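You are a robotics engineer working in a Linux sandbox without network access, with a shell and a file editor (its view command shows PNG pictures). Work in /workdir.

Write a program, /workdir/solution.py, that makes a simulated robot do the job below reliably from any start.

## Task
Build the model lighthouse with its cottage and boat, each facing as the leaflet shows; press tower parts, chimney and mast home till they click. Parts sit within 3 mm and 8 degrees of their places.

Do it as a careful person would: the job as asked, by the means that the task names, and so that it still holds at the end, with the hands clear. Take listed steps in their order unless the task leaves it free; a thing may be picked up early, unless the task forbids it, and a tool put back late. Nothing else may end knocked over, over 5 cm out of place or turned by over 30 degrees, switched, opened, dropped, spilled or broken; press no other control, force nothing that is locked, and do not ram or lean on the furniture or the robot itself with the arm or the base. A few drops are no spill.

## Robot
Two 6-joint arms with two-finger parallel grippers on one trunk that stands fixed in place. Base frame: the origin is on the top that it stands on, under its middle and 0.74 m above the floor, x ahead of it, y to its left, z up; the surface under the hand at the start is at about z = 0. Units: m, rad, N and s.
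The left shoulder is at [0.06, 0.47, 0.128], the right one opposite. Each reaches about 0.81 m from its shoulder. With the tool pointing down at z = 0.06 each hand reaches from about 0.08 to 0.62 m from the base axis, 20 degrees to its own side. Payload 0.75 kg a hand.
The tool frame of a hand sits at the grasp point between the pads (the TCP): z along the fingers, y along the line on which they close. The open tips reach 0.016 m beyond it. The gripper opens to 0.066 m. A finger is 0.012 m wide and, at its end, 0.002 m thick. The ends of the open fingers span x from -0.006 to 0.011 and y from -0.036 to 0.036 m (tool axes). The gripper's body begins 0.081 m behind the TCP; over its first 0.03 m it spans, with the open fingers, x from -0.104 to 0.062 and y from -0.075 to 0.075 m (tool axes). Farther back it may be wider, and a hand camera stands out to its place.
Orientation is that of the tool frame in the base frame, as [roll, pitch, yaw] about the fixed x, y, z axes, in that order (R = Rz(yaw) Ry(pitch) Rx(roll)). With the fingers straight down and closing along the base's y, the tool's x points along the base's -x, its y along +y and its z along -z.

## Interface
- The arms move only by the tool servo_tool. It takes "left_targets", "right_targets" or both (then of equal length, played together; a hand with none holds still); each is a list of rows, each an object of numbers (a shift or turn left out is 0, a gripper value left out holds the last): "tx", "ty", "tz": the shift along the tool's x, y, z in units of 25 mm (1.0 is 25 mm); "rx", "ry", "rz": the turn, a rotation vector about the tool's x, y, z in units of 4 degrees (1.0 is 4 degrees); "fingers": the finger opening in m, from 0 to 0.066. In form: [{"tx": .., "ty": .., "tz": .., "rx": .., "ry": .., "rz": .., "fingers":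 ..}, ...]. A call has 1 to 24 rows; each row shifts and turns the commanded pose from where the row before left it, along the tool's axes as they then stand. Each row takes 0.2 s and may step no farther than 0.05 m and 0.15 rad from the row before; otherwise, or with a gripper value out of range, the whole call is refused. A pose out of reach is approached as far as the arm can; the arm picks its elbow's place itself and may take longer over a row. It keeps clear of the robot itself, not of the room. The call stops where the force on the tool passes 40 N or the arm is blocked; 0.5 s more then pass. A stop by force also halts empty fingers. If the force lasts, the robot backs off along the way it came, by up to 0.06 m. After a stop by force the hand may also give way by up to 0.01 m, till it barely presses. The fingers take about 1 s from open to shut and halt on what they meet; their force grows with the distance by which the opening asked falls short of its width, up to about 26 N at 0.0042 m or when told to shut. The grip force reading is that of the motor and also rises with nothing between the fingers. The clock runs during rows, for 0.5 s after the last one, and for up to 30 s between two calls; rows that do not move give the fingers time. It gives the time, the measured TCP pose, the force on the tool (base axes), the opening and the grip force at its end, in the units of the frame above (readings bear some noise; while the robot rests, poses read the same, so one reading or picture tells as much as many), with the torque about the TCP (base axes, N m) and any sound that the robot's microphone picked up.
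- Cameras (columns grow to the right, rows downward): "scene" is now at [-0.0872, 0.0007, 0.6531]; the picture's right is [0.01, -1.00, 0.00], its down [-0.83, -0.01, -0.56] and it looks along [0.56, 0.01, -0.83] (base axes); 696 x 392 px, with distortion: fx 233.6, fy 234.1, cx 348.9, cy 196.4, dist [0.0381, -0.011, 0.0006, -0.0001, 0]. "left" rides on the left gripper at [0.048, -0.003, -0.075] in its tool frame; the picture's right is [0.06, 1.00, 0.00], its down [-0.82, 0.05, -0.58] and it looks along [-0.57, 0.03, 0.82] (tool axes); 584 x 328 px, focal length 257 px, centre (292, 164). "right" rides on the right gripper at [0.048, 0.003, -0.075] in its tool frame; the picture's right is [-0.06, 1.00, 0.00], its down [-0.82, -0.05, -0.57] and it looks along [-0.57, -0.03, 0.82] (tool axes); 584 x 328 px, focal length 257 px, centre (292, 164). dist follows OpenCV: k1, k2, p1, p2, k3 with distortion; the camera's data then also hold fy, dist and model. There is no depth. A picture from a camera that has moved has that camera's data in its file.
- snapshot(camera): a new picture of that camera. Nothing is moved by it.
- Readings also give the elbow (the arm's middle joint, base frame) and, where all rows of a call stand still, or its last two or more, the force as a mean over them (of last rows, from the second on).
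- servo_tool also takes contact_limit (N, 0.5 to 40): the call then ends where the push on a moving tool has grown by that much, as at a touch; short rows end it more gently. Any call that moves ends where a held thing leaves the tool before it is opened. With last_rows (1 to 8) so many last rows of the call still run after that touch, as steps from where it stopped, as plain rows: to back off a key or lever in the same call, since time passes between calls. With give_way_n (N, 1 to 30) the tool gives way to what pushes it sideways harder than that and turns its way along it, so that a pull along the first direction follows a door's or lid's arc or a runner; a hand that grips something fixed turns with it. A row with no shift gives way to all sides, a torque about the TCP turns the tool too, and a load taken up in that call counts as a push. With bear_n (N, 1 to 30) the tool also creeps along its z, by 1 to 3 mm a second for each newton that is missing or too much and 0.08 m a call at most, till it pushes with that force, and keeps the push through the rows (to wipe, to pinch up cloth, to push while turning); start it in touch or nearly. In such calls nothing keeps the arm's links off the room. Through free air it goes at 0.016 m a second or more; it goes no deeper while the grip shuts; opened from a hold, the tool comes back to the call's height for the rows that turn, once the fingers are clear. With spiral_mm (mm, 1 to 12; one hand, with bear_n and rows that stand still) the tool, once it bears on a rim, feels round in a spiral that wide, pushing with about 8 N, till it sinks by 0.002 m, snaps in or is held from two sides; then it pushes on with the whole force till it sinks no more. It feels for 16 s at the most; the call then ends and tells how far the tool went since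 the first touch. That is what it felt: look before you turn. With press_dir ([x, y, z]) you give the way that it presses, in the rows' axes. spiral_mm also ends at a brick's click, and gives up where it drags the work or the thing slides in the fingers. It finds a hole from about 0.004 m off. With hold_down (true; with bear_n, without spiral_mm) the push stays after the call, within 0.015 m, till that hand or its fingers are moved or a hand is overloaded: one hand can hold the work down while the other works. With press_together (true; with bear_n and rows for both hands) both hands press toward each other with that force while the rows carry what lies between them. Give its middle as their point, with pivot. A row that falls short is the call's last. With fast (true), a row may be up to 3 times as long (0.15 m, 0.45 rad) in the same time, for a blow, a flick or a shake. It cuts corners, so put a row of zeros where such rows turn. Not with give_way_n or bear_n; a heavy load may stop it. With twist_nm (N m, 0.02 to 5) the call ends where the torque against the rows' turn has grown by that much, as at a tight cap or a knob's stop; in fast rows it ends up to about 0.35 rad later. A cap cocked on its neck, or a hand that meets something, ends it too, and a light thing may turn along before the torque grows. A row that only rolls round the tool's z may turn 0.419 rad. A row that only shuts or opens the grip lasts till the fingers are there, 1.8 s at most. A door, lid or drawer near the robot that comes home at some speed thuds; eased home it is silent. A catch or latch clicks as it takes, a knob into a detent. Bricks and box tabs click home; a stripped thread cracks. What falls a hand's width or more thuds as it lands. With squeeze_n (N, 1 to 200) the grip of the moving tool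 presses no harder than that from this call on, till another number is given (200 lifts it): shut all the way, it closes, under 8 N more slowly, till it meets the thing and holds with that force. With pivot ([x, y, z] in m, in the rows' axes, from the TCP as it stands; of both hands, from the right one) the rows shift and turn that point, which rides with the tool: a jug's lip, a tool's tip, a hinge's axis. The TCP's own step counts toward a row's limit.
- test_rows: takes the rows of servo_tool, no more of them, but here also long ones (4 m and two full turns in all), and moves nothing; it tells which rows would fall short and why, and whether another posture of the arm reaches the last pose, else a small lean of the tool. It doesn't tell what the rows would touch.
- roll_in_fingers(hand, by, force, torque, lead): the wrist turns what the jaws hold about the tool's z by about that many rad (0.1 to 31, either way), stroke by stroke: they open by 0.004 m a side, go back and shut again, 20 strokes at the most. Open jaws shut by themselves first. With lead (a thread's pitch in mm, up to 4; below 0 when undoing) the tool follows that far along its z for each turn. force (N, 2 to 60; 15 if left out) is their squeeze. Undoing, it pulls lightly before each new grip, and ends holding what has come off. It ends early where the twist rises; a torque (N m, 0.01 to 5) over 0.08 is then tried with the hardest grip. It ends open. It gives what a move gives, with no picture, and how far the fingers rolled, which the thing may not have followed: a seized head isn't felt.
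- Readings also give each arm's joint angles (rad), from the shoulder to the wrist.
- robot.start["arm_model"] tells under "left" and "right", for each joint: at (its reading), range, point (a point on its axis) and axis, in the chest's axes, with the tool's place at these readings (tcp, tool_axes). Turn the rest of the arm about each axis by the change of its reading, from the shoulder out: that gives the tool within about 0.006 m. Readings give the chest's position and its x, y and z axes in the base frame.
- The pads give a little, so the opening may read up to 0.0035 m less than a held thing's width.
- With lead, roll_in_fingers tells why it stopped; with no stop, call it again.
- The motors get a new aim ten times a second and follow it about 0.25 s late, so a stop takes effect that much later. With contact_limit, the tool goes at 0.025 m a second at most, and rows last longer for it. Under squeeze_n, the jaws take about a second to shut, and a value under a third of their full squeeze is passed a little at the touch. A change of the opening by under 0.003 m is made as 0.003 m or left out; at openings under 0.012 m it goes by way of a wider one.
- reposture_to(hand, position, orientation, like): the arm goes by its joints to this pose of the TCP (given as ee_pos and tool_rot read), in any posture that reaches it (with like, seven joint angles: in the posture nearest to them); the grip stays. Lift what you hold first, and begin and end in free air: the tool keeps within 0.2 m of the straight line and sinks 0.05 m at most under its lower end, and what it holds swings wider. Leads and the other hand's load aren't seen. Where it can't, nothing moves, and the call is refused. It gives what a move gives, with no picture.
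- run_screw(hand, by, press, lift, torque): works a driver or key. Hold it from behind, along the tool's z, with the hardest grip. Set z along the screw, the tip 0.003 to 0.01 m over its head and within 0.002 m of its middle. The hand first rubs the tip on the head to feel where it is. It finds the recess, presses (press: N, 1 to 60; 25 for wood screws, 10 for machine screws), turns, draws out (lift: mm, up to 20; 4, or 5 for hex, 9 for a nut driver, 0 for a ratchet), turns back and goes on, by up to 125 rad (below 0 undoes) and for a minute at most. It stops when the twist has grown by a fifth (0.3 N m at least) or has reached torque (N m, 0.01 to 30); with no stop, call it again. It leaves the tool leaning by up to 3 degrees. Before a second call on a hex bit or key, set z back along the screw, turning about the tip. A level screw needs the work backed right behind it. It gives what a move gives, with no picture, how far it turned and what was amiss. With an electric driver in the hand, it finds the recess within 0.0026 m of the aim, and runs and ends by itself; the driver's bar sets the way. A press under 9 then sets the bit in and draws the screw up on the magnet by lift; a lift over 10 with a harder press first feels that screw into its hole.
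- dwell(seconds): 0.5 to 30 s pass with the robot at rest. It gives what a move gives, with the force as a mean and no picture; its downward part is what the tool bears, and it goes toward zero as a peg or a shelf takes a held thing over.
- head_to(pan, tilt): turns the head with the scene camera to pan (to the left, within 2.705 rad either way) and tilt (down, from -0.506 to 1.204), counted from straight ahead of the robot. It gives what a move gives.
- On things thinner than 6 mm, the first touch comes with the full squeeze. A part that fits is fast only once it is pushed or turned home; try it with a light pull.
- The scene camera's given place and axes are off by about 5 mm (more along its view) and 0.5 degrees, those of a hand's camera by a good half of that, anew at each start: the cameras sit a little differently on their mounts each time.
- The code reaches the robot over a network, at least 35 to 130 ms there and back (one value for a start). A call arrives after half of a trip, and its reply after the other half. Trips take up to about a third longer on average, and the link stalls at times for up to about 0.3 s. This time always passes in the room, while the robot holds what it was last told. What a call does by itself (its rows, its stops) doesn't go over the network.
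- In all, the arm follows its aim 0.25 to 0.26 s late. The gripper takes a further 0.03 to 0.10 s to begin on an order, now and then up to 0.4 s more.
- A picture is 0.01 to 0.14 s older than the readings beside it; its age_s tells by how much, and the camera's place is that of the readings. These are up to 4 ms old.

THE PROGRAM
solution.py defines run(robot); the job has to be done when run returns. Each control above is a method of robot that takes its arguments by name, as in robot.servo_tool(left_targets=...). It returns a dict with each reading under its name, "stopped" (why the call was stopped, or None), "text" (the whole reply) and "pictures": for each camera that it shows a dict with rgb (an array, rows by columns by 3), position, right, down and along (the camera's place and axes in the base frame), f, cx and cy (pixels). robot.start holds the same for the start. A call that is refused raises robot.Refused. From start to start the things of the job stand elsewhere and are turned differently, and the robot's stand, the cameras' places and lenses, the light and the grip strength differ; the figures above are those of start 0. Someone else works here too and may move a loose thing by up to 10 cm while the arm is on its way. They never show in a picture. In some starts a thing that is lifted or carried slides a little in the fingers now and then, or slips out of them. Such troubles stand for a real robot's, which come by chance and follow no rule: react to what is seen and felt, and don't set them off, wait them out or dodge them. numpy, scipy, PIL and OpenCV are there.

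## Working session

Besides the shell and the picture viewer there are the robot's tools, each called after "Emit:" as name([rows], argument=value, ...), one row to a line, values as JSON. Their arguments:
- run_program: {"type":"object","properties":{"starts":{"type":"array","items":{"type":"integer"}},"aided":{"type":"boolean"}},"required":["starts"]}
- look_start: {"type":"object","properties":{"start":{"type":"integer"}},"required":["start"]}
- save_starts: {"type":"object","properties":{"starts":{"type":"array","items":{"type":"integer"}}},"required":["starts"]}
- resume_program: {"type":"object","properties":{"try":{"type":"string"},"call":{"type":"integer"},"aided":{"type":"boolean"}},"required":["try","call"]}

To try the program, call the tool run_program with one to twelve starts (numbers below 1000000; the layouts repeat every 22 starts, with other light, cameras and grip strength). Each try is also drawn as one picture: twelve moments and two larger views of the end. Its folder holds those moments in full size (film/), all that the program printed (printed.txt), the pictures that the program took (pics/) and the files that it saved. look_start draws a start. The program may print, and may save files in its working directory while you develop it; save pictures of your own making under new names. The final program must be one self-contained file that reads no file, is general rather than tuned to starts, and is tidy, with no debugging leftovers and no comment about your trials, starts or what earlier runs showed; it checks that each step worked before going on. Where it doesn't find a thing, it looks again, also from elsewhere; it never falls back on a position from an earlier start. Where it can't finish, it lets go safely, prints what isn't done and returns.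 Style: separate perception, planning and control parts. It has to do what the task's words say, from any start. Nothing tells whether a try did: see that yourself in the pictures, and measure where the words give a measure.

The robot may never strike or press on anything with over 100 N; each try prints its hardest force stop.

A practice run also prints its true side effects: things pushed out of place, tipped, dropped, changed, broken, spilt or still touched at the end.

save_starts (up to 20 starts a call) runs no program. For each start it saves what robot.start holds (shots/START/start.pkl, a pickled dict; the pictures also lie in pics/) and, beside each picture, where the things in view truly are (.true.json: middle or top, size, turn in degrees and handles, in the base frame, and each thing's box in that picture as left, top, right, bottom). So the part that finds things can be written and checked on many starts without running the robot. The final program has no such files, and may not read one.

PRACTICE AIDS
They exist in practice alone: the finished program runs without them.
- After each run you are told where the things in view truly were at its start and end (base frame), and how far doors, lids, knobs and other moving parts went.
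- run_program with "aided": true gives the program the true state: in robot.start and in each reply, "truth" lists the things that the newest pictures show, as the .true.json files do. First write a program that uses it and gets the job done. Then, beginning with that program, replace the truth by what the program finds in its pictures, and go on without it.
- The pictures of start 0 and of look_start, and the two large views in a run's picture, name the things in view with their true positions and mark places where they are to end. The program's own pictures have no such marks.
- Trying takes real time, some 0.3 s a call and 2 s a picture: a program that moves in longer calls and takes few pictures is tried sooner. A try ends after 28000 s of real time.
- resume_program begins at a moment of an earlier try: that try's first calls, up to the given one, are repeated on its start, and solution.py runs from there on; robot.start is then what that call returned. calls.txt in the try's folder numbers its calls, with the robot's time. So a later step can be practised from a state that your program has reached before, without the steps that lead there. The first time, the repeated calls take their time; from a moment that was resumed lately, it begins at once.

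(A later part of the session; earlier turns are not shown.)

```bash
cd /workdir; cat src/00_head.py src/10_frames.py src/20_shapes.py
```

```text
"""Builds the model lighthouse, its cottage and its boat on the island.

Geometry    frames, the shapes of the kit and the kinematics of the arms
Perception  finds things in pictures and keeps a joint estimate of things, arms and cameras
Planning    chooses grasps, regrasps, viewpoints and collision-free paths
Control     moves the soft arms accurately, picks, fits, presses and checks each part

Lengths are in metres and angles in radians, except in the shapes, which are drawn in millimetres.
"""
from collections import Counter
from contextlib import suppress
from dataclasses import dataclass, field
from functools import lru_cache

import cv2
import numpy as np
from scipy.sparse.csgraph import dijkstra
from scipy.spatial import ConvexHull
from scipy.spatial.transform import Rotation

MM = 0.001
DEG = np.pi / 180
UP = np.array([0.0, 0.0, 1.0])


class Trouble(Exception):
    """A step did not work."""


class GiveUp(Exception):
    """The job can't be finished."""
# ======================================================================================
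# Geometry: frames
# ======================================================================================

def turn(axis, angle):
    """Rotation matrices about the x (0), y (1) or z (2) axis."""
    angle = np.asarray(angle, float)
    i, j = (axis + 1) % 3, (axis + 2) % 3
    out = np.zeros(angle.shape + (3, 3))
    out[..., axis, axis] = 1
    out[..., i, i] = out[..., j, j] = np.cos(angle)
    out[..., j, i] = np.sin(angle)
    out[..., i, j] = -out[..., j, i]
    return out


def frame(position=(0, 0, 0), rotation=np.eye(3)):
    position = np.asarray(position, float)
    out = np.zeros(np.broadcast_shapes(position.shape[:-1], rotation.shape[:-2]) + (4, 4))
    out[..., :3, :3], out[..., :3, 3], out[..., 3, 3] = rotation, position, 1
    return out


def inverse(pose):
    back = np.swapaxes(pose[..., :3, :3], -1, -2)
    return frame(-(back @ pose[..., :3, 3:])[..., 0], back)


def apply(pose, points):
    return np.asarray(points, float) @ np.swapaxes(pose[..., :3, :3], -1, -2) + (
        pose[:3, 3] if pose.ndim == 2 else pose[..., None, :3, 3])


def shifted(pose, shift):
    return frame(pose[..., :3, 3] + shift, pose[..., :3, :3])


def nudge(pose, step):
    """The pose shifted by step[:3] and turned about its own origin by the rotation vector step[3:]."""
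    return frame(pose[:3, 3] + step[:3], cv2.Rodrigues(np.array(step[3:], float))[0] @ pose[:3, :3])


def difference(goal, pose):
    """The step that nudges pose to goal."""
    return np.r_[goal[:3, 3] - pose[:3, 3], Rotation.from_matrix(goal[:3, :3] @ pose[:3, :3].T).as_rotvec()]


def lever(offset):
    """Carries a small step of a rigid body over to a point of it that lies at offset."""
    x, y, z = offset
    out = np.eye(6)
    out[:3, 3:] = [[0, z, -y], [-z, 0, x], [y, -x, 0]]
    return out


def norm(vectors):
    return np.linalg.norm(vectors, axis=-1)


def unit(vectors):
    return vectors / np.maximum(norm(vectors)[..., None], 1e-12)


def heading(pose):
    return np.arctan2(pose[1, 0], pose[0, 0])


def wrap(angle):
    return (angle + np.pi) % (2 * np.pi) - np.pi


def surprise(step, covariance):
    return step @ np.linalg.solve(covariance, step)


def spread(shift, angle):
    """A 6 x 6 covariance from the standard deviations of shift and angle (numbers or triples)."""
    return np.diag(np.r_[np.ones(3) * shift, np.ones(3) * angle] ** 2)
# ======================================================================================
# Geometry: shapes (millimetres)
# ======================================================================================

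PALETTE = {    # logarithms of red / green, blue / green and brightness: their means, then their deviations
    "none": (0, 0, 4.4, 0.7, 0.6, 0.9),
    "table": (0.30, -0.37, 4.58, 0.04, 0.06, 0.25), "tray": (-0.03, 0.03, 4.57, 0.035, 0.03, 0.22),
    "white": (0.08, -0.10, 4.93, 0.05, 0.06, 0.3), "wood": (0.15, -0.19, 5.0, 0.05, 0.07, 0.3),
    "red": (1.4, -0.5, 3.6, 0.5, 0.3, 0.55), "black": (0, 0.02, 3.6, 0.07, 0.07, 0.33),
    "glass": (0, -0.02, 5.05, 0.04, 0.05, 0.17), "yellow": (0.26, -1.2, 4.4, 0.07, 0.45, 0.45),
    "brass": (0.31, -1.0, 4.2, 0.1, 0.35, 0.4), "slate": (0.02, -0.01, 4.05, 0.06, 0.05, 0.3),
    "teal": (-0.8, 0, 3.8, 0.4, 0.06, 0.35), "brown": (0.36, -0.3, 3.6, 0.12, 0.15, 0.35),
    "clay": (0.68, -0.75, 4.25, 0.12, 0.28, 0.38), "navy": (-0.2, 0.22, 3.7, 0.18, 0.14, 0.38),
    "sea": (-0.49, 0.18, 4.5, 0.14, 0.05, 0.25), "rock": (0.12, -0.17, 4.68, 0.035, 0.04, 0.2),
    "stone": (0.08, -0.09, 4.98, 0.04, 0.04, 0.2), "card": (0.07, -0.11, 4.75, 0.05, 0.07, 0.4)}
MATERIALS = tuple(PALETTE)


def loft(rings, materials):
    """A surface through rings of equally many points, as corners, triangles and their materials."""
    count = len(rings[0])
    if isinstance(materials, str):
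        materials = [materials] * (len(rings) - 1)
    a = (np.arange(len(materials))[:, None] * count + np.arange(count)).ravel()
    b = a - a % count + (a + 1) % count
    paint = np.repeat([MATERIALS.index(name) for name in materials], count)
    return np.vstack(rings), np.r_[np.c_[a, b, b + count], np.c_[a, b + count, a + count]], np.r_[paint, paint]


def level(outline, z):
    return np.c_[np.asarray(outline, float), np.full(len(outline), z)]


def lathe(profile, materials, at=(0, 0), count=36):
    angles = np.arange(count) * 2 * np.pi / count
    return loft([level(np.c_[np.cos(angles), np.sin(angles)] * radius + at, z) for radius, z in profile], materials)


def hub(ring):
    return np.tile(np.mean(ring, 0), (len(ring), 1))


def closed(rings, material):
    return loft([hub(rings[0]), *rings, hub(rings[-1])], material)


def rectangle(width, depth, at=(0, 0)):
    return np.array([(-width, -depth), (width, -depth), (width, depth), (-width, depth)]) / 2 + at


def rounded(width, depth, radius):
    angles = (np.arange(4)[:, None] + np.linspace(0, 1, 5)) * np.pi / 2
    corners = np.array([(1, 1), (-1, 1), (-1, -1), (1, -1)])[:, None] * (width / 2 - radius, depth / 2 - radius)
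    return (np.stack([np.cos(angles), np.sin(angles)], -1) * radius + corners).reshape(-1, 2)


def inset(outline, by):
    along = unit(np.roll(outline, -1, 0) - outline)
    inward = np.c_[-along[:, 1], along[:, 0]]
    mitre = inward + np.roll(inward, 1, 0)
    return outline + by * mitre / (mitre * inward).sum(1, keepdims=True)


def prism(outline, low, high, material, chamfer=0.0, drop=None):
    outline, drop = np.asarray(outline, float), chamfer if drop is None else drop
    return closed([level(outline, low), level(outline, high - drop), level(inset(outline, chamfer), high)], material)


def round_peg(radius, low, high, at=(0, 0), count=32):
    return lathe([(0, low), (radius, low), (radius, high - 2), (radius - 1, high), (0, high)], "wood", at, count)


def square_peg(width, depth, low, high, at=(0, 0)):
    return prism(rectangle(width, depth, at), low, high, "wood", 1.3, 1.9)


def pane(left, right, low, high, y, quarter=0, y_high=None):
    """A painted door or window on the wall that faces -y, turned by so many quarters."""
    y_high = y if y_high is None else y_high
    ring = np.array([(left, y, low), (right, y, low), (right, y_high, high), (left, y_high, high)])
    ring = ring @ turn(2, quarter * np.pi / 2).T
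    return loft([ring, hub(ring)], "navy")


class Mesh:
    """Triangles, and the edges among them that can show in a picture."""

    def __init__(self, pieces, soft=False, clear=False):
        self.soft = soft      # its edges are rounded, so only the silhouette is of use
        self.clear = clear    # its far edges show through it
        corners, faces, paints, offset = [], [], [], 0
        for points, triangles, paint in pieces:
            _, first, same = np.unique(np.round(points, 6) + 0.0, axis=0, return_index=True, return_inverse=True)
            corners.append(points * MM)
            faces.append(first[same.ravel()][triangles] + offset)
            paints.append(paint)
            offset += len(points)
        self.corners, faces = np.vstack(corners), np.vstack(faces)
        a, b, c = self.corners[faces.T]
        normals = np.cross(b - a, c - a)
        real = norm(normals) > 1e-12
        self.faces, self.normals, self.paint = faces[real], unit(normals[real]), np.concatenate(paints)[real]
        self.areas = norm(normals[real]) / 2
        self.pale = MATERIALS[np.bincount(self.paint, self.areas).argmax()] in ("white", "glass")    # it takes on the colours around it
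        beside = {}
        for index, face in enumerate(self.faces):
            for pair in zip(face, np.roll(face, 1)):
                beside.setdefault((min(pair), max(pair)), []).append(index)
        sides = np.array([(faces[0], faces[-1]) for faces in beside.values()])
        flatness = (self.normals[sides[:, 0]] * self.normals[sides[:, 1]]).sum(1)
        crease = (flatness < 0.55) | (np.ptp(self.paint[sides], axis=1) > 0) | (sides[:, 0] == sides[:, 1])
        keep = crease | (flatness < 0.9999)
        self.edges, self.sides, self.crease = np.array(list(beside))[keep], sides[keep], crease[keep]
        self.turned = np.zeros(len(self.edges), bool)    # the edges that look the same however it is turned about its axis
        self.low, self.high = self.corners.min(0), self.corners.max(0)
        self.middle = (self.low + self.high) / 2
        self.radius = norm(self.corners - self.middle).max()
        self.hull = self.corners[ConvexHull(self.corners).vertices]

    def scatter(self, count):
        """Points spread evenly over the surface, with their normals and materials."""
        total = np.cumsum(self.areas)
        face = np.searchsorted(total, (np.arange(count) + 0.5) / count * total[-1])
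        shares = np.random.default_rng(0).dirichlet((1.5, 1.5, 1.5), count)
        return (self.corners[self.faces[face]] * shares[..., None]).sum(1), self.normals[face], self.paint[face]


def block(width, depth, low, high, at=(0, 0), radius=0.0, pose=np.eye(4)):
    """A collision solid: its frame, its half sizes and the radius of its upright edges."""
    middle = frame(np.array([*at, (low + high) / 2]) * MM)
    return pose @ middle, np.array([width, depth, high - low]) / 2 * MM, radius * MM


def drum(radius, low, high, at=(0, 0)):
    return block(2 * radius, 2 * radius, low, high, at, radius)


@dataclass(eq=False)
class Kind:
    """A piece of the kit: how it looks, where it goes and how it can be held."""
    name: str
    mesh: Mesh
    solids: list
    round: bool = False     # it looks the same at every turn about its axis
    on: str = None          # the piece that it goes onto
    seat: tuple = None      # its place in that piece's frame
    depth: float = 0        # how far it slides on
    clicks: bool = False
    grips: tuple = ()       # azimuth of the lean (degrees), width, point of contact, how far behind the fingertips
    fold: int = 1           # in so many turns about its axis it looks and fits the same
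    spare_grips: tuple = () # less sure ones, for places that the others don't reach
    facings: int = 1        # in so many turns about its axis only its details tell which way it faces
    rise: float = None      # how high over its seat it comes clear, if that is more than the depth
    reversible: bool = False    # both its ends are alike
    stand: str = None       # what it comes standing in
    top: tuple = None       # the opening and the height at which the fingertips press it home
    slippery: bool = False  # they slip off its top easily
    wobbly: bool = False    # it can tilt on its peg, but clicks only when upright

    def __post_init__(self):
        self.rise, self.lathed, self.large = self.rise or self.depth, self.round or self.facings > 4, self.mesh.radius > 0.1
        if self.lathed:
            self.mesh.turned = self.mesh.paint[self.mesh.sides[:, 0]] != MATERIALS.index("navy")


ROCK = np.array([(-99.8, 65.6), (-113.7, 39.9), (-111.8, -5.2), (-95.8, -30.2), (-49.1, -33.4), (-22.2, -12.2),
                 (-21.3, -4.3), (29.7, -5.9), (69.6, 6.1), (79.6, 40.1), (61.6, 68.2), (-33.9, 66.5)])
SEA_TOP, ROCK_TOP, TRAY_FLOOR = 16, 30, 4
TOWER_AT, COTTAGE_AT, BOAT_AT = (-66, 18), (26, 34), (62, -43)


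def island_kind():
    sea = rectangle(240, 150)
    pieces = [closed([level(inset(sea, 2), 0), level(sea, 2), level(sea, SEA_TOP - 2), level(inset(sea, 2), SEA_TOP)], "sea"),
              loft([level(ROCK, SEA_TOP), level(ROCK, ROCK_TOP - 2), level(inset(ROCK, 1.4), ROCK_TOP),
                    level(ROCK * 0 + (-45, 25), ROCK_TOP)], "rock"),
              square_peg(22, 22, ROCK_TOP, 40, TOWER_AT), square_peg(36, 18, ROCK_TOP, 38, COTTAGE_AT),
              square_peg(26, 11, SEA_TOP, 23, BOAT_AT)]
    pieces += [prism(rectangle(23, 7.3, (-66, -36.3 - 7.3 * step)), SEA_TOP, 26 - 4 * step, "stone") for step in range(3)]
    return Kind("island", Mesh(pieces), [block(240, 150, 0, SEA_TOP), block(94, 100, 0, ROCK_TOP, (-67, 16), 22),
                                         block(130, 74, 0, ROCK_TOP, (15, 31), 15), block(23, 22, 0, 25, (-66, -43)),
                                         block(22, 22, 0, 40, TOWER_AT), block(36, 18, 0, 38, COTTAGE_AT),
                                         block(26, 11, 0, 23, BOAT_AT)])


def ring_kind(name, material, below, above, peg, on, seat, height=34, door=False):
    pieces = [lathe([(0, 0), (below, 0), (above, height), (0, height)], material, count=40),
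              round_peg(peg, height, height + 10)]
    if door:
        pieces.append(pane(-6.2, 6.2, 2, 25, -below - 0.1, y_high=-below + 1.4))
    grips = [(azimuth, below + above, (0, 0, height * 0.55), 13) for azimuth in (range(0, 360, 15) if door else [0])]
    return Kind(name, Mesh(pieces), [drum(below, 0, height / 2), drum((below + above) / 2, 0, height),
                                     drum(peg, 0, height + 10)], not door, on, seat, 10, True, tuple(grips),
                facings=72 if door else 1, top=(0, height + 10))


def tower_kinds():
    gallery = [lathe([(0, 0), (15.5, 0), (17.1, 9), (27, 9), (27, 20.7), (23.8, 20.7), (23.8, 14), (0, 14)], "black", count=40),
               lathe([(12, 14), (12, 20.5), (11, 22), (4, 22), (4, 14), (0, 14)], ["wood"] * 3 + ["black"] * 2)]
    beacon = [lathe([(0, 0), (1.6, 0), (3.65, 2.2), (3.65, 8.2), (7.45, 8.2), (7.45, 20.5), (4.9, 25.7), (0, 25.7)], "yellow", count=24)]
    glass = [lathe([(12, 0), (15.6, 0), (15.6, 38), (12, 38), (12, 0)], "glass", count=40)]
    dome = [lathe([(0, 0), (11, 0), (11, 6.4), (18.5, 6.4), (19, 14), (18, 16), (15, 21), (10.5, 26), (2.4, 29.6),
                   (2.4, 35), (3.8, 35.5), (1.8, 40), (0, 40)], ["red"] * 9 + ["brass"] * 3)]
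    return [
        ring_kind("foot", "white", 29, 26.6, 13.4, "island", (*TOWER_AT, ROCK_TOP), 38, door=True),
        ring_kind("wide red ring", "red", 26.2, 24, 12.1, "foot", (0, 0, 38)),
        ring_kind("wide white ring", "white", 24.1, 21.8, 10.3, "wide red ring", (0, 0, 34)),
        ring_kind("narrow red ring", "red", 21.1, 18.9, 9.2, "wide white ring", (0, 0, 34)),
        ring_kind("narrow white ring", "white", 19.1, 17.2, 7.4, "narrow red ring", (0, 0, 34)),
        Kind("gallery", Mesh(gallery), [drum(17, 0, 22), drum(27, 9, 21)], True, "narrow white ring", (0, 0, 34), 10, True,
             ((0, 54, (0, 0, 15), 8),), top=(13, 22)),
        Kind("beacon", Mesh(beacon), [drum(3, 0, 8), drum(7.5, 8, 26)], True, "gallery", (0, 0, 14.2), 6.2, False,
             ((0, 15, (0, 0, 17.5), 4),), rise=7.8, stand="holder"),
        Kind("glass", Mesh(glass, clear=True), [drum(15.6, 0, 38)], True, "gallery", (0, 0, 14), 8, True, ((0, 31, (0, 0, 25), 12),),
             rise=27, reversible=True, top=(26.5, 38), slippery=True),
        Kind("dome", Mesh(dome), [drum(11, 0, 26), drum(19, 6.4, 18), drum(4, 0, 40)], True, "glass", (0, 0, 31.6), 6.4, True,
             ((0, 38, (0, 0, 11.5), 7),), top=(14, 27.5), slippery=True)]


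def cottage_kinds():
    walls = [prism(rectangle(52, 34), 0, 27.5, "white"), square_peg(32, 16, 27.5, 35), pane(-4.4, 4.4, 0.3, 17.7, -17.1),
             pane(12, 20, 10.5, 19.2, -17.1), pane(-20, -12, 10.5, 19.2, -17.1)]
    gables = [np.array([(x, -20, 0), (x, 20, 0), (x, 20, 8.5), (x, 0, 22.7), (x, -20, 8.5)]) for x in (-28, 28)]
    stack = np.array([(10, -7, 17.7), (24, -7, 17.7), (24, 0, 22.7), (24, 7, 17.7), (10, 7, 17.7), (10, 0, 22.7)])
    roof = [closed(gables, "slate"), closed([stack, level(stack[:, :2], 28.6)], "white"), round_peg(3, 28.6, 38, (17, 0), 16)]
    chimney = [lathe([(3.5, 8), (3.5, 0), (6.3, 0), (6.3, 16), (3.5, 16), (3.5, 8)], ["black"] + ["clay"] * 3 + ["black"], count=24)]
    return [
        Kind("cottage", Mesh(walls), [block(52, 34, 0, 27.5), block(32, 16, 0, 35)], False, "island", (*COTTAGE_AT, ROCK_TOP),
             8, False, tuple((azimuth, 52 if azimuth % 180 else 34, (0, 0, 17), 11) for azimuth in (0, 90, 180, 270)), facings=2),
        Kind("roof", Mesh(roof), [block(56, 40, 0, 10), block(56, 20, 0, 20), block(14, 14, 0, 28.6, (17, 0)),
                                  drum(3, 0, 38, (17, 0))], False, "cottage", (0, 0, 27.5), 7.5, False,
             tuple((azimuth, 56, (0, 0, 11), 7) if azimuth % 180 else (azimuth, 40, (0, 0, 6), 4) for azimuth in (0, 90, 180, 270)),
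             facings=2),
        Kind("chimney", Mesh(chimney), [drum(6.3, 0, 16)], True, "roof", (17, 0, 28.6), 9.4, True, ((0, 12.6, (0, 0, 9), 4.5),),
             reversible=True, top=(8, 16), wobbly=True)]


def boat_kinds():
    side = [(-36, 11), (-22.3, 14), (9.8, 14), (26, 8)]
    plan = np.array([(x, -y) for x, y in side] + [(36, 0)] + side[::-1])
    boat = [loft([level(plan * 0, 0), level(plan, 0), level(plan, 17.5), level(plan * (0.915, 0.86) - (0.3, 0), 17.51),
                  level(plan * 0, 17.51)], ["teal"] * 3 + ["wood"]),
            square_peg(10, 10, 17.5, 24.8, (-19, 0)), round_peg(2.6, 17.5, 27, (13, 0), 16)]
    wheelhouse = [prism(rectangle(18, 18), 0, 18.5, "yellow"), prism(rectangle(20.4, 20.4), 18.5, 20, "white")]
    wheelhouse += [pane(-5.3, 5.3, 10.2, 14.8, -9.1, quarter) for quarter in range(4)]
    mast = [lathe([(0, 0), (6, 0), (6, 16), (2.5, 16), (1.8, 58.4), (3.2, 61), (1.9, 64), (0, 64)],
                  ["brown"] * 4 + ["red"] * 3, count=20)]
    return [
        Kind("boat", Mesh(boat), [block(56, 28, 0, 17.5, (-8, 0), 5), block(30, 14, 0, 17.5, (21, 0), 7),
                                  block(10, 10, 0, 24.8, (-19, 0)), drum(2.6, 0, 27, (13, 0))], False, "island",
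             (BOAT_AT[0] + 2, BOAT_AT[1], SEA_TOP), 7, False, ((0, 28, (-5, 0, 10), 7), (180, 28, (-5, 0, 10), 7)), facings=2,
             spare_grips=tuple((azimuth, 5.2, (13, 0, 23), 2) for azimuth in range(0, 360, 15))),
        Kind("wheelhouse", Mesh(wheelhouse), [block(19, 19, 0, 20)], False, "boat", (-19, 0, 17.5), 7.3, False,
             ((0, 20, (0, 0, 12), 6),), fold=4, spare_grips=((45, 27, (0, 0, 15), 7),), top=(0, 20)),
        Kind("mast", Mesh(mast), [drum(6, 0, 16), drum(3, 0, 64)], True, "boat", (13, 0, 17.5), 9.5, True,
             ((0, 12, (0, 0, 10), 5),), stand="peg", top=(6, 16), wobbly=True)]


def fixture_kinds():
    tray = [loft([level(rounded(*size), z) for *size, z in [(264, 313, 14, 0), (271, 321, 14, 6), (268, 318, 12.5, 13),
                                                           (262, 312, 10, 13), (255, 305, 8, 4), (0, 0, 0, 4)]], "tray")]
    rims = [block(8, 321, 0, 13, (x, 0)) for x in (-131.5, 131.5)] + [block(271, 8, 0, 13, (0, y)) for y in (-156.5, 156.5)]
    slope = frame((0, -0.095, 0), turn(0, -30 * DEG))
    board = prism(rectangle(420, 3), 0, 305, "card")
    leaflet = [prism(rectangle(420, 193), 0, 2, "card"), (apply(slope, board[0] * MM) / MM, *board[1:])]
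    leaflet += [closed([np.array([(x + side, -92, 2), (x + side, 84, 2), (x + side, 22, 200)]) for side in (-1.5, 1.5)], "card")
                for x in (-126, 126)]
    return [Kind("tray", Mesh(tray, soft=True), [block(262, 312, 0, TRAY_FLOOR), *rims]),
            Kind("leaflet", Mesh(leaflet), [block(420, 193, 0, 2), block(420, 4, 0, 305, pose=slope), block(256, 110, 0, 150, (0, 30))]),
            Kind("holder", Mesh([lathe([(0, 0), (9.6, 0), (9.6, 11), (0, 11)], "wood", count=24)]), [drum(9.6, 0, 11)], True),
            Kind("peg", Mesh([round_peg(2.6, 0, 8, count=12)]), [drum(2.6, 0, 8)], True)]


PARTS = tower_kinds() + cottage_kinds() + boat_kinds()    # in the order of the leaflet's steps
KINDS = {kind.name: kind for kind in [island_kind(), *PARTS, *fixture_kinds()]}


def stack(kind):
    """The pieces from the island up to this one."""
    return [] if kind.on is None else stack(KINDS[kind.on]) + [kind]


def lying(kind, down):
    """The pose of a piece on the ground with this direction of its own pointing down."""
    rotation = turn(1, np.arccos(np.clip(-down[2], -1, 1))) @ turn(2, -np.arctan2(down[1], down[0]))
    return frame(-UP * (kind.mesh.hull @ rotation[2]).min(), rotation)


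def distinct(kind, downs, angle):
    """Those of the directions that lie at least an angle apart, allowing for the piece's symmetry."""
    kept = []
    for down in downs:
        if kind.lathed:
            down = np.array([np.hypot(*down[:2]), 0, -abs(down[2]) if kind.reversible else down[2]])
        alike = turn(2, np.arange(kind.fold) * 2 * np.pi / kind.fold) @ down
        if not kept or (alike @ np.transpose(kept)).max() < np.cos(angle):
            kept.append(down)
    return kept


@lru_cache
def rests(kind):
    """The poses in which a piece lies firmly on level ground, upright first."""
    hull = ConvexHull(kind.mesh.hull)
    cones = kind.mesh.hull[hull.simplices] - kind.mesh.middle
    volumes = np.abs(np.linalg.det(cones))
    points = kind.mesh.hull - kind.mesh.middle - volumes @ cones.sum(1) / 4 / volumes.sum()
    rocked = turn(2, np.arange(12) * 30 * DEG) @ turn(1, 16 * DEG) @ -UP
    downs = sorted(hull.equations[:, :3], key=lambda down: (points @ down).max())
    firm = [down for down in downs
            if (points @ (rocked @ lying(kind, down)[:3, :3]).T).max(0).min() > (points @ down).max() - 0.1 * MM]
    return [lying(kind, down) for down in distinct(kind, [-UP] + firm, 25 * DEG)]


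@lru_cache
def tumbles(kind):
    """Poses with every side down, as a piece has that leans on something."""
    heights = np.linspace(-1, 1, 400)
    downs = turn(2, np.arange(400) * 2.4)[:, :, 0] * np.sqrt(1 - heights ** 2)[:, None] + np.outer(heights, UP)
    return [shifted(lying(kind, down), UP * lift) for down in distinct(kind, downs, (15 if kind.lathed else 26) * DEG)
            for lift in (0, 7 * MM)]


def finger_hulls(opening):
    """Convex clouds of points in the tool frame that enclose what a hand's camera sees of its fingers."""
    wedge = [(-2.5, 0, 16), (7.5, 0, 16), (7.5, 1.5, 16), (25, 2, -60), (25, 27, -60), (-14, 2.5, -75), (-14, 90, -75)]
    bar = [(x, y, z) for x, z in ((26, -43), (32, -50), (20, -60)) for y in (6, 30)]
    return [(np.array(cloud) * MM + (0, opening / 2, 0)) * (1, side, 1) for cloud in (wedge, bar) for side in (1, -1)]
```

```bash
cd /workdir/dev; export OMP_NUM_THREADS=1 OPENBLAS_NUM_THREADS=1; (ALL=1 python3 t16.py 0 1 2 3 4 5 6 7 8 9 10 > /tmp/p_a.txt 2>&1 &) ; (ALL=1 python3 t16.py 11 12 13 14 15 16 17 18 19 20 21 > /tmp/p_b.txt 2>&1 &); cd ..; cat src/30_kin.py src/40_vision.py
```

```text
# ======================================================================================
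# Geometry: arms
# ======================================================================================

SIDES = ("left", "right")
OTHER = {"left": "right", "right": "left"}
SHOULDER = {"left": np.array([0.06, 0.47, 0.128]), "right": np.array([0.06, -0.47, 0.128])}
SENSE = {"left": -1, "right": 1}
UPPER_ARM, FOREARM, HAND = np.array([0.05955, 0, 0.3]), 0.3, 0.1997
LOWEST = np.array([-3.0, -1.75, 0.36, -3.0, 0.25, -3.0])
HIGHEST = np.array([3.0, 1.2, 2.55, 3.0, 2.15, 3.0])
WIDE_OPEN = 0.066


def links(side, joints):
    """The frames of the upper arm, the forearm and the tool at these joint angles."""
    q = np.moveaxis(np.asarray(joints, float), -1, 0)
    sense = SENSE[side]
    upper = turn(2, sense * q[0]) @ turn(1, q[1])
    elbow = SHOULDER[side] + upper @ UPPER_ARM
    fore = upper @ turn(1, q[2]) @ turn(2, sense * q[3])
    hand = fore @ turn(1, q[4]) @ turn(2, sense * q[5])
    tcp = elbow + FOREARM * fore[..., 2] + HAND * hand[..., 2]
    return frame(SHOULDER[side], upper), frame(elbow, fore), frame(tcp, hand)


def forward(side, joints):
    return links(side, joints)[2]


def backward(side, tool):
    """The joint angles that put the tool there; NaN where it is out of reach."""
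    wrist = tool[..., :3, 3] - HAND * tool[..., :3, 2] - SHOULDER[side]
    upper, crook = norm(UPPER_ARM), np.arctan2(UPPER_ARM[0], UPPER_ARM[2])
    cosine = (norm(wrist) ** 2 - upper ** 2 - FOREARM ** 2) / (2 * upper * FOREARM)
    bend = np.where(np.abs(cosine) < 1, np.arccos(np.clip(cosine, -1, 1)), np.nan)
    waist = np.arctan2(wrist[..., 1], wrist[..., 0])
    shoulder = (np.arctan2(norm(wrist[..., :2]), wrist[..., 2]) - crook
                - np.arctan2(FOREARM * np.sin(bend), upper + FOREARM * np.cos(bend)))
    rest = turn(1, -shoulder - bend - crook) @ turn(2, -waist) @ tool[..., :3, :3]
    sense = SENSE[side]
    return np.stack([sense * waist, shoulder, bend + crook,
                     sense * np.arctan2(rest[..., 1, 2], rest[..., 0, 2]),
                     np.arccos(np.clip(rest[..., 2, 2], -1, 1)),
                     sense * np.arctan2(rest[..., 2, 1], -rest[..., 2, 0])], -1)


def within_range(joints):
    return ((joints > LOWEST) & (joints < HIGHEST)).all(-1)


def jacobian(side, joints):
    """How the tool shifts and turns with each joint."""
    upper, fore, tool = links(side, joints)
    sense, wrist = SENSE[side], tool[..., :3, 3] - HAND * tool[..., :3, 2]
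    axes = np.stack(np.broadcast_arrays(sense * UP, upper[..., :3, 1], upper[..., :3, 1], sense * fore[..., :3, 2],
                                        fore[..., :3, 1], sense * tool[..., :3, 2]), -2)
    points = np.stack([upper[..., :3, 3]] * 2 + [fore[..., :3, 3]] + [wrist] * 3, -2)
    return np.swapaxes(np.concatenate([np.cross(axes, tool[..., None, :3, 3] - points), axes], -1), -1, -2)


def leaning(azimuth, lean):
    """The tool's rotation with the fingers leaning from straight down toward the azimuth.

    With a positive lean the hand's camera is on the lower side.
    """
    return turn(2, azimuth) @ turn(1, np.pi - np.asarray(lean))
# ======================================================================================
# Perception: pictures
# ======================================================================================

WORKSPACE = np.array([(0.43, 0), (0.37, 0.62)])    # the middle and the half sizes of the ground that the arms work on
GOOD_FIT, POOR_FIT = 0.4, 0.25    # so much of a body's edges is found where it should be
SHOWING_THROUGH = 0.6    # so much of the edges of a clear body is plain to see


class View:
    """One picture, with the pose of its camera and the bodies (mesh, pose) that are expected in it."""

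    def __init__(self, picture):
        rgb = np.asarray(picture["rgb"])
        self.focal, self.centre = picture["f"], np.array([picture["cx"], picture["cy"]]) - 0.5
        if "dist" in picture:
            lens = np.array([[self.focal, 0, self.centre[0]], [0, picture["fy"], self.centre[1]], [0, 0, 1]])
            ideal = lens.copy()
            ideal[1, 1] = self.focal
            rgb = cv2.undistort(rgb, lens, np.array(picture["dist"], float), None, ideal)
        self.image = cv2.GaussianBlur(rgb.astype("f4"), (0, 0), 0.6)
        self.size = np.array(rgb.shape[1::-1])
        axes = np.c_[picture["right"], picture["down"], picture["along"]]
        self.pose = frame(picture["position"], Rotation.from_matrix(axes).as_matrix())
        self.usable = np.pad(np.ones(self.size[::-1] - 6, bool), 3)
        self.maps = {}

    def project(self, seen):
        """Pixels of points in the camera's frame."""
        return seen[..., :2] / np.maximum(seen[..., 2:], 1e-4) * self.focal + self.centre

    def pixels(self, points):
        return self.project(apply(inverse(self.pose), points))

    def rays(self, pixels):
        return np.concatenate([(pixels - self.centre) / self.focal, np.ones_like(pixels[..., :1])], -1)

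    def lookup(self, table, pixels):
        index = np.clip(np.rint(pixels), 0, self.size - 1).astype(int)
        return table[index[..., 1], index[..., 0]]

    def colours(self, pixels):
        pixels = pixels.astype("f4")
        return cv2.remap(self.image, pixels[..., 0], pixels[..., 1], cv2.INTER_LINEAR, borderMode=cv2.BORDER_REPLICATE)

    def slopes(self):
        """For each of eight directions, how clear an edge runs across it at each pixel (0 to 1)."""
        if "slopes" not in self.maps:
            smooth = cv2.GaussianBlur(self.image, (0, 0), 0.8)
            across, down = (cv2.Sobel(smooth, -1, *order) / 8 for order in ((1, 0), (0, 1)))
            sizes = np.array([contrast(across * np.float32(np.cos(a)) + down * np.float32(np.sin(a)), smooth)
                              for a in np.arange(8) * np.pi / 8])
            clear = np.tanh(sizes / 0.07) * (sizes / (sizes.max(0) + 1e-6)) ** 3 * self.usable
            self.maps["slopes"] = np.moveaxis(clear, 0, -1).astype("f4")
        return self.maps["slopes"]

    def ground(self, pixels):
        """Where the rays of pixels meet the table's plane."""
        rays = self.rays(pixels) @ self.pose[:3, :3].T
        return self.pose[:3, 3] - rays * (self.pose[2, 3] / np.minimum(rays[..., 2:], -1e-3))

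    def tones(self):
        """The picture in the palette's terms, balanced so that the table and the trays have their usual colours."""
        if "tones" not in self.maps:
            logs = np.log(self.image + 8)
            tones = np.stack([logs[..., 0] - logs[..., 1], logs[..., 2] - logs[..., 1], logs.mean(-1)], -1)
            pixels = np.mgrid[:self.size[0]:4, :self.size[1]:4].reshape(2, -1).T
            pixels = pixels[in_workspace(self.ground(pixels)) & self.lookup(self.usable, pixels)]
            offsets = np.vstack([self.lookup(tones, pixels) - PALETTE[name][:3] for name in ("table", "tray")])
            cast = np.zeros(3)
            for width in (2, 1.5, 1, 1):
                weights = np.exp(-0.5 * (((offsets - cast) / (0.05, 0.05, 0.3) / width) ** 2).sum(1))
                cast = weights @ offsets / (weights.sum() + 5)
            self.maps["tones"] = (tones - cast).astype("f4")
        return self.maps["tones"]

    def likeness(self):
        """For each material and pixel, how much more the pixel looks like it than like the bare ground (0 to 1)."""
        if "likeness" not in self.maps:
            odds = np.array([likelihood(self.tones(), material) for material in range(len(MATERIALS))], "f4")
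            ground = odds[:3].sum(0) - odds * (np.arange(len(odds)) < 3)[:, None, None]
            self.maps["likeness"] = (odds / (odds + ground + 1e-6)).astype("f2")
        return self.maps["likeness"]

    def cover(self, clouds, margin=0):
        """The pixels inside the convex hulls of clouds of points."""
        covered = np.zeros(self.usable.shape, "u1")
        for cloud in clouds:
            seen = apply(inverse(self.pose), cloud)
            if seen[:, 2].max() > 0.02:
                pixels = self.project(np.c_[seen[:, :2], np.maximum(seen[:, 2], 0.005)])
                cv2.fillConvexPoly(covered, cv2.convexHull(np.rint(pixels).astype("i4")), 1)
        return cv2.dilate(covered, np.ones((2 * margin + 1,) * 2, "u1")) > 0

    def cast(self, bodies, pixels):
        """Depth, index of the body and material that each pixel shows."""
        rays, to_camera = self.rays(pixels), inverse(self.pose)
        depth, which, paint = np.full(len(rays), 9.0), np.full(len(rays), -1), np.zeros(len(rays), int)
        for index, (mesh, pose) in enumerate(bodies):
            corners, chosen = apply(to_camera @ pose, mesh.corners), np.arange(len(rays))
            if corners[:, 2].min() > 0.005:
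                box = self.project(corners)
                chosen = np.flatnonzero(((pixels >= box.min(0)) & (pixels <= box.max(0))).all(1))
            if not len(chosen) or corners[:, 2].max() < 0.005:
                continue
            facing = np.flatnonzero((mesh.normals @ (to_camera @ pose)[:3, :3].T * corners[mesh.faces[:, 0]]).sum(1) < 0)
            if not len(facing):
                continue
            triangles = corners[mesh.faces[facing].T]
            walls = np.cross(triangles, np.roll(triangles, -1, 0))
            sides = rays[chosen] @ np.swapaxes(walls, 1, 2)
            volume = (walls[0] * triangles[2]).sum(1)
            hits = np.where(sides.max(0) <= 0, volume / np.minimum(sides.sum(0), -1e-20), 9.0)
            first, nearest = hits.argmin(1), hits.min(1)
            nearer = nearest < depth[chosen]
            hit = chosen[nearer]
            depth[hit], which[hit], paint[hit] = nearest[nearer], index, mesh.paint[facing[first[nearer]]]
        return depth, which, paint

    def outline(self, bodies, most=160):
        """Points on the visible edges of the first body, or None."""
        mesh, pose = bodies[0]
        relative = inverse(self.pose) @ pose
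        corners = apply(relative, mesh.corners)
        facing = ((mesh.normals @ relative[:3, :3].T * corners[mesh.faces[:, 0]]).sum(1) < 0)[mesh.sides]
        shown = np.flatnonzero(((facing[:, 0] != facing[:, 1]) | (mesh.crease & (facing[:, 0] | mesh.clear)))
                               & (corners[mesh.edges][..., 2].max(1) > 0.02))
        if not len(shown):
            return None
        start, end = corners[mesh.edges[shown].T]
        lengths = norm(np.cross(unit(start), unit(end))) * self.focal
        total = np.r_[0, np.cumsum(lengths)]
        gap = np.clip(total[-1] / most / 1.5, 1.5, 9)
        marks = np.arange(gap / 2, total[-1], gap)
        edge = np.searchsorted(total, marks) - 1
        points = start[edge] + (end - start)[edge] * ((marks - total[edge]) / lengths[edge])[:, None]
        inside = (points[:, 2] > 0.02) & self.lookup(self.usable, self.project(points))
        points, edge = points[inside], edge[inside]
        pixels = self.project(points)
        normals = unit(self.project(points + unit(end - start)[edge] * 1e-4) - pixels)[:, ::-1] * (-1, 1)
        depth, which, paint = (found.reshape(3, -1) for found in self.cast(
            bodies, np.vstack([pixels, pixels - 1.2 * normals, pixels + 1.2 * normals])))
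        sharp = (np.abs(depth[1] - depth[2]) > 0.006) | facing[shown[edge]].all(1)
        distinct = (paint[1] != paint[2]) | (sharp & (not mesh.soft))
        keep = (depth[0] > points[:, 2] - 0.0008) & (which[1:] == 0).any(0) & distinct
        if mesh.clear:
            keep = self.cast(bodies[1:], pixels)[0] > points[:, 2] - 0.0008
        keep[keep] = ~repeats(pixels[keep], normals[keep], gap)
        if keep.sum() < 8:
            return None
        off = np.abs(depth[1:] - points[:, 2])
        flip = (which[1] != 0) | ((which[2] == 0) & (off[1] < off[0]))
        return Outline(apply(inverse(relative), points[keep]), np.where(flip[:, None], -normals, normals)[keep],
                       mesh.turned[shown[edge]][keep], gap * keep.sum() / total[-1] * (1 + 2 * mesh.soft), gap)

    def find_edges(self, pixels, outline, reach):
        """For each pixel, how far along its normal the edge lies in the picture, and how clear it is."""
        steps = np.arange(-reach - 1, reach + 1.01, 0.5)
        line = pixels[:, None] + outline.normals[:, None] * steps[:, None]
        along = outline.normals[:, None, ::-1] * (1, -1)
        colours = (self.colours(line) + self.colours(line + along) + self.colours(line - along)) / 3
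        strength = contrast(colours[:, 2:] - colours[:, :-2], colours[:, 1:-1])
        peak = ((strength[:, 1:-1] >= strength[:, :-2]) & (strength[:, 1:-1] > strength[:, 2:])
                & self.lookup(self.usable, line[:, 2:-2]))
        steps = steps[2:-2]
        merit = peak * np.tanh(strength[:, 1:-1] / 0.25) * np.exp(-0.5 * (steps / (0.7 * reach)) ** 2)
        best, rows = merit.argmax(1), np.arange(len(pixels))
        before, top, after = (strength[rows, best + k] for k in range(3))
        offsets = steps[best] + 0.25 * (before - after) / np.minimum(before - 2 * top + after, -1e-6)
        weights = (merit.max(1) > 0) * np.clip((top - 0.03) / 0.1, 0, 1)
        return np.where(weights > 0, offsets, 0), weights

    def sensitivity(self, pose, outline, direction=None):
        """How far an outline's pixels move along their normals, or a given direction, when the body's pose is nudged."""
        normals = outline.normals if direction is None else np.tile(direction, (len(outline.points), 1))
        arms, axis = outline.points @ pose[:3, :3].T, pose[:3, 2]
        seen = apply(inverse(self.pose), arms + pose[:3, 3])
        push = np.c_[normals, -(normals * seen[:, :2]).sum(1) / seen[:, 2]] * self.focal / seen[:, 2:]
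        push = push @ self.pose[:3, :3].T
        twist = np.cross(arms, push)
        return np.c_[push, twist - np.outer(twist @ axis * outline.turned, axis)]

    def bias(self, mesh, pose, outline):
        """The covariance of the error that all edges of one fit share, as they are blurred and drawn roughly."""
        middle = apply(pose, outline.points).mean(0)
        sight = middle - self.pose[:3, 3]
        distance, size = norm(sight), norm(outline.points - outline.points.mean(0)).mean()
        slip = 0.2 * distance / self.focal + (1 if mesh.soft else 0.1) * MM
        covariance = spread(slip, slip / size)
        covariance[:3, :3] += np.outer(sight, sight) * (slip / size) ** 2
        back = lever(pose[:3, 3] - middle)
        return back @ covariance @ back.T


def likelihood(tones, material):
    """How likely tones are for a material (an index, or one for each tone); the tails are heavy."""
    entry = np.array(list(PALETTE.values()), "f4")[material]
    distance = (((tones - entry[..., :3]) / entry[..., 3:]) ** 2).sum(-1)
    return (1 + distance / 8) ** -5.5 / entry[..., 3:].prod(-1)


def in_workspace(points):
    return (np.abs(points[..., :2] - WORKSPACE[0]) < WORKSPACE[1]).all(-1)


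def ground_grid(step):
    (x, y), (depth, width) = WORKSPACE
    return np.mgrid[x - depth:x + depth:step, y - width:y + width:step, 0:1].reshape(3, -1).T


def repeats(pixels, normals, gap):
    """Which points of an outline lie on a stretch of edge that an earlier point stands for."""
    offsets = pixels[:, None] - pixels
    across = np.abs((offsets * normals).sum(-1))
    along = np.abs((offsets * normals[:, ::-1] * (1, -1)).sum(-1))
    return np.tril((across < 1.5) & (along < 0.55 * gap) & (np.abs(normals @ normals.T) > 0.9), -1).any(1)


def contrast(change, colour):
    """The size of a change of colour relative to the brightness; a change of hue counts more than one of shade."""
    shade = (change * unit(colour + 12)).sum(-1) ** 2
    return np.sqrt(0.5 * shade + 4 * np.maximum((change ** 2).sum(-1) - shade, 0)) / (colour.mean(-1) + 30)


@dataclass
class Outline:
    points: np.ndarray      # in the body's frame
    normals: np.ndarray     # in the picture, outward
    turned: np.ndarray      # whether a point's edge stays where it is when the body turns about its axis
    share: float            # how much of the body's edges is in sight
    gap: float              # pixels from point to point


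@dataclass
class Fit:
    pose: np.ndarray
    information: np.ndarray
    quality: float
    outline: Outline


def interior(view, bodies, count=300):
    """A grid of the usable pixels that show the first body, with their materials and the area that each stands for."""
    box = view.pixels(apply(bodies[0][1], bodies[0][0].hull))
    low, high = np.clip(box.min(0), 0, view.size), np.clip(box.max(0), 0, view.size)
    step = max(np.sqrt(np.prod(high - low) / count), 1)
    pixels = np.mgrid[low[0]:high[0]:step, low[1]:high[1]:step].reshape(2, -1).T
    pixels = pixels[view.lookup(view.usable, pixels)]
    _, which, paint = view.cast(bodies, pixels)
    return pixels[which == 0], paint[which == 0], step ** 2


def colour_match(view, bodies):
    pixels, paint, _ = interior(view, bodies)
    index = np.clip(np.rint(pixels), 0, view.size - 1).astype(int)
    return view.likeness()[paint, index[:, 1], index[:, 0]].astype(float).sum() / (len(paint) + 1)


def refine(view, bodies, expected, prior, reaches=(5, 3.5, 2.5, 2)):
    """Fits the first body to the edges near it; prior is the covariance of its pose about the expected one."""
    (mesh, pose), others = bodies[0], list(bodies[1:])
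    stiffness = np.linalg.inv(prior)
    outline = None
    for stage, reach in enumerate(reaches):
        if stage % 2 == 0:
            outline = view.outline([(mesh, pose)] + others)
            if outline is None:
                return None
        pixels = view.pixels(apply(pose, outline.points))
        offsets, clear = view.find_edges(pixels, outline, reach)
        goals = (pixels * outline.normals).sum(1) + offsets
        for _ in range(3):
            misses = goals - (view.pixels(apply(pose, outline.points)) * outline.normals).sum(1)
            matrix = view.sensitivity(pose, outline)
            weights = clear / (1 + (misses / (0.3 * reach)) ** 2) * min(outline.gap / 3, 1.5)
            information = matrix.T @ (matrix * weights[:, None])
            pose = nudge(pose, np.linalg.solve(information + stiffness,
                                               matrix.T @ (weights * misses) + stiffness @ difference(expected, pose)))
    quality = np.mean(clear * np.exp(-0.5 * (misses / 0.9) ** 2)) / (SHOWING_THROUGH if mesh.clear else 1)
    return Fit(pose, information, float(quality), outline)


def slide(view, pose, outline, prior, span):
    """Slides the outline over the picture; gives the best score and the pose that goes with it."""
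    pick = np.linspace(0, len(outline.points) - 1, min(len(outline.points), 70)).astype(int)
    points, normals = outline.points[pick], outline.normals[pick]
    pixels = view.pixels(apply(pose, points))
    matrices = [view.sensitivity(pose, outline, axis)[pick] for axis in np.eye(2)]
    mean = np.array([matrix.mean(0) for matrix in matrices])
    blur = mean @ prior @ mean.T + np.eye(2)
    marks = np.arange(-span, span + 1, 2 if span > 12 else 1)
    shifts = np.stack(np.meshgrid(marks, marks), -1).reshape(-1, 2)
    distance = (shifts @ np.linalg.inv(blur) * shifts).sum(1)
    shifts, distance = shifts[distance < 16], distance[distance < 16]
    index = np.clip(np.rint(pixels).astype(int) + shifts[:, None], 0, view.size - 1)
    direction = np.rint(np.arctan2(normals[:, 1], normals[:, 0]) * 8 / np.pi).astype(int) % 8
    scores = view.slopes()[index[..., 1], index[..., 0], direction].mean(1) - 0.004 * distance
    best, matrix = scores.argmax(), np.vstack(matrices)
    step = np.linalg.solve(matrix.T @ matrix + np.linalg.inv(prior), matrix.T @ np.repeat(shifts[best], len(points)))
    return scores[best], nudge(pose, step)


def register(view, bodies, prior, outline):
    """Fits the first body, searching as widely as the prior asks."""
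    mesh, expected = bodies[0]
    matrix = view.sensitivity(expected, outline)
    doubt = np.sqrt(np.percentile((matrix @ prior * matrix).sum(1), 90))
    if doubt < 1.8:
        return refine(view, bodies, expected, prior)
    moves = np.array([view.sensitivity(expected, outline, axis) for axis in np.eye(2)])
    root = np.linalg.cholesky(prior)
    _, sizes, modes = np.linalg.svd((moves - moves.mean(1, keepdims=True)).reshape(-1, 6) @ root, full_matrices=False)
    counts = np.minimum(np.rint(sizes[:2] / np.sqrt(len(matrix)) / 1.5), 4).astype(int)
    trials = []
    for a in np.linspace(-2, 2, 2 * counts[0] + 1) * (counts[0] > 0):
        for b in np.linspace(-2, 2, 2 * counts[1] + 1) * (counts[1] > 0):
            if a * a + b * b < 6:
                pose = nudge(expected, root @ (a * modes[0] + b * modes[1]))
                trials.append(slide(view, pose, outline, prior, int(min(3.5 * doubt + 2, 70))))
    trials.sort(key=lambda trial: -trial[0])
    fits = [refine(view, [(mesh, pose)] + list(bodies[1:]), expected, prior) for _, pose in trials[:3] + [(0, expected)]]
    return max(filter(None, fits), key=lambda fit: fit.quality - 0.01 * surprise(difference(fit.pose, expected), prior), default=None)
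```

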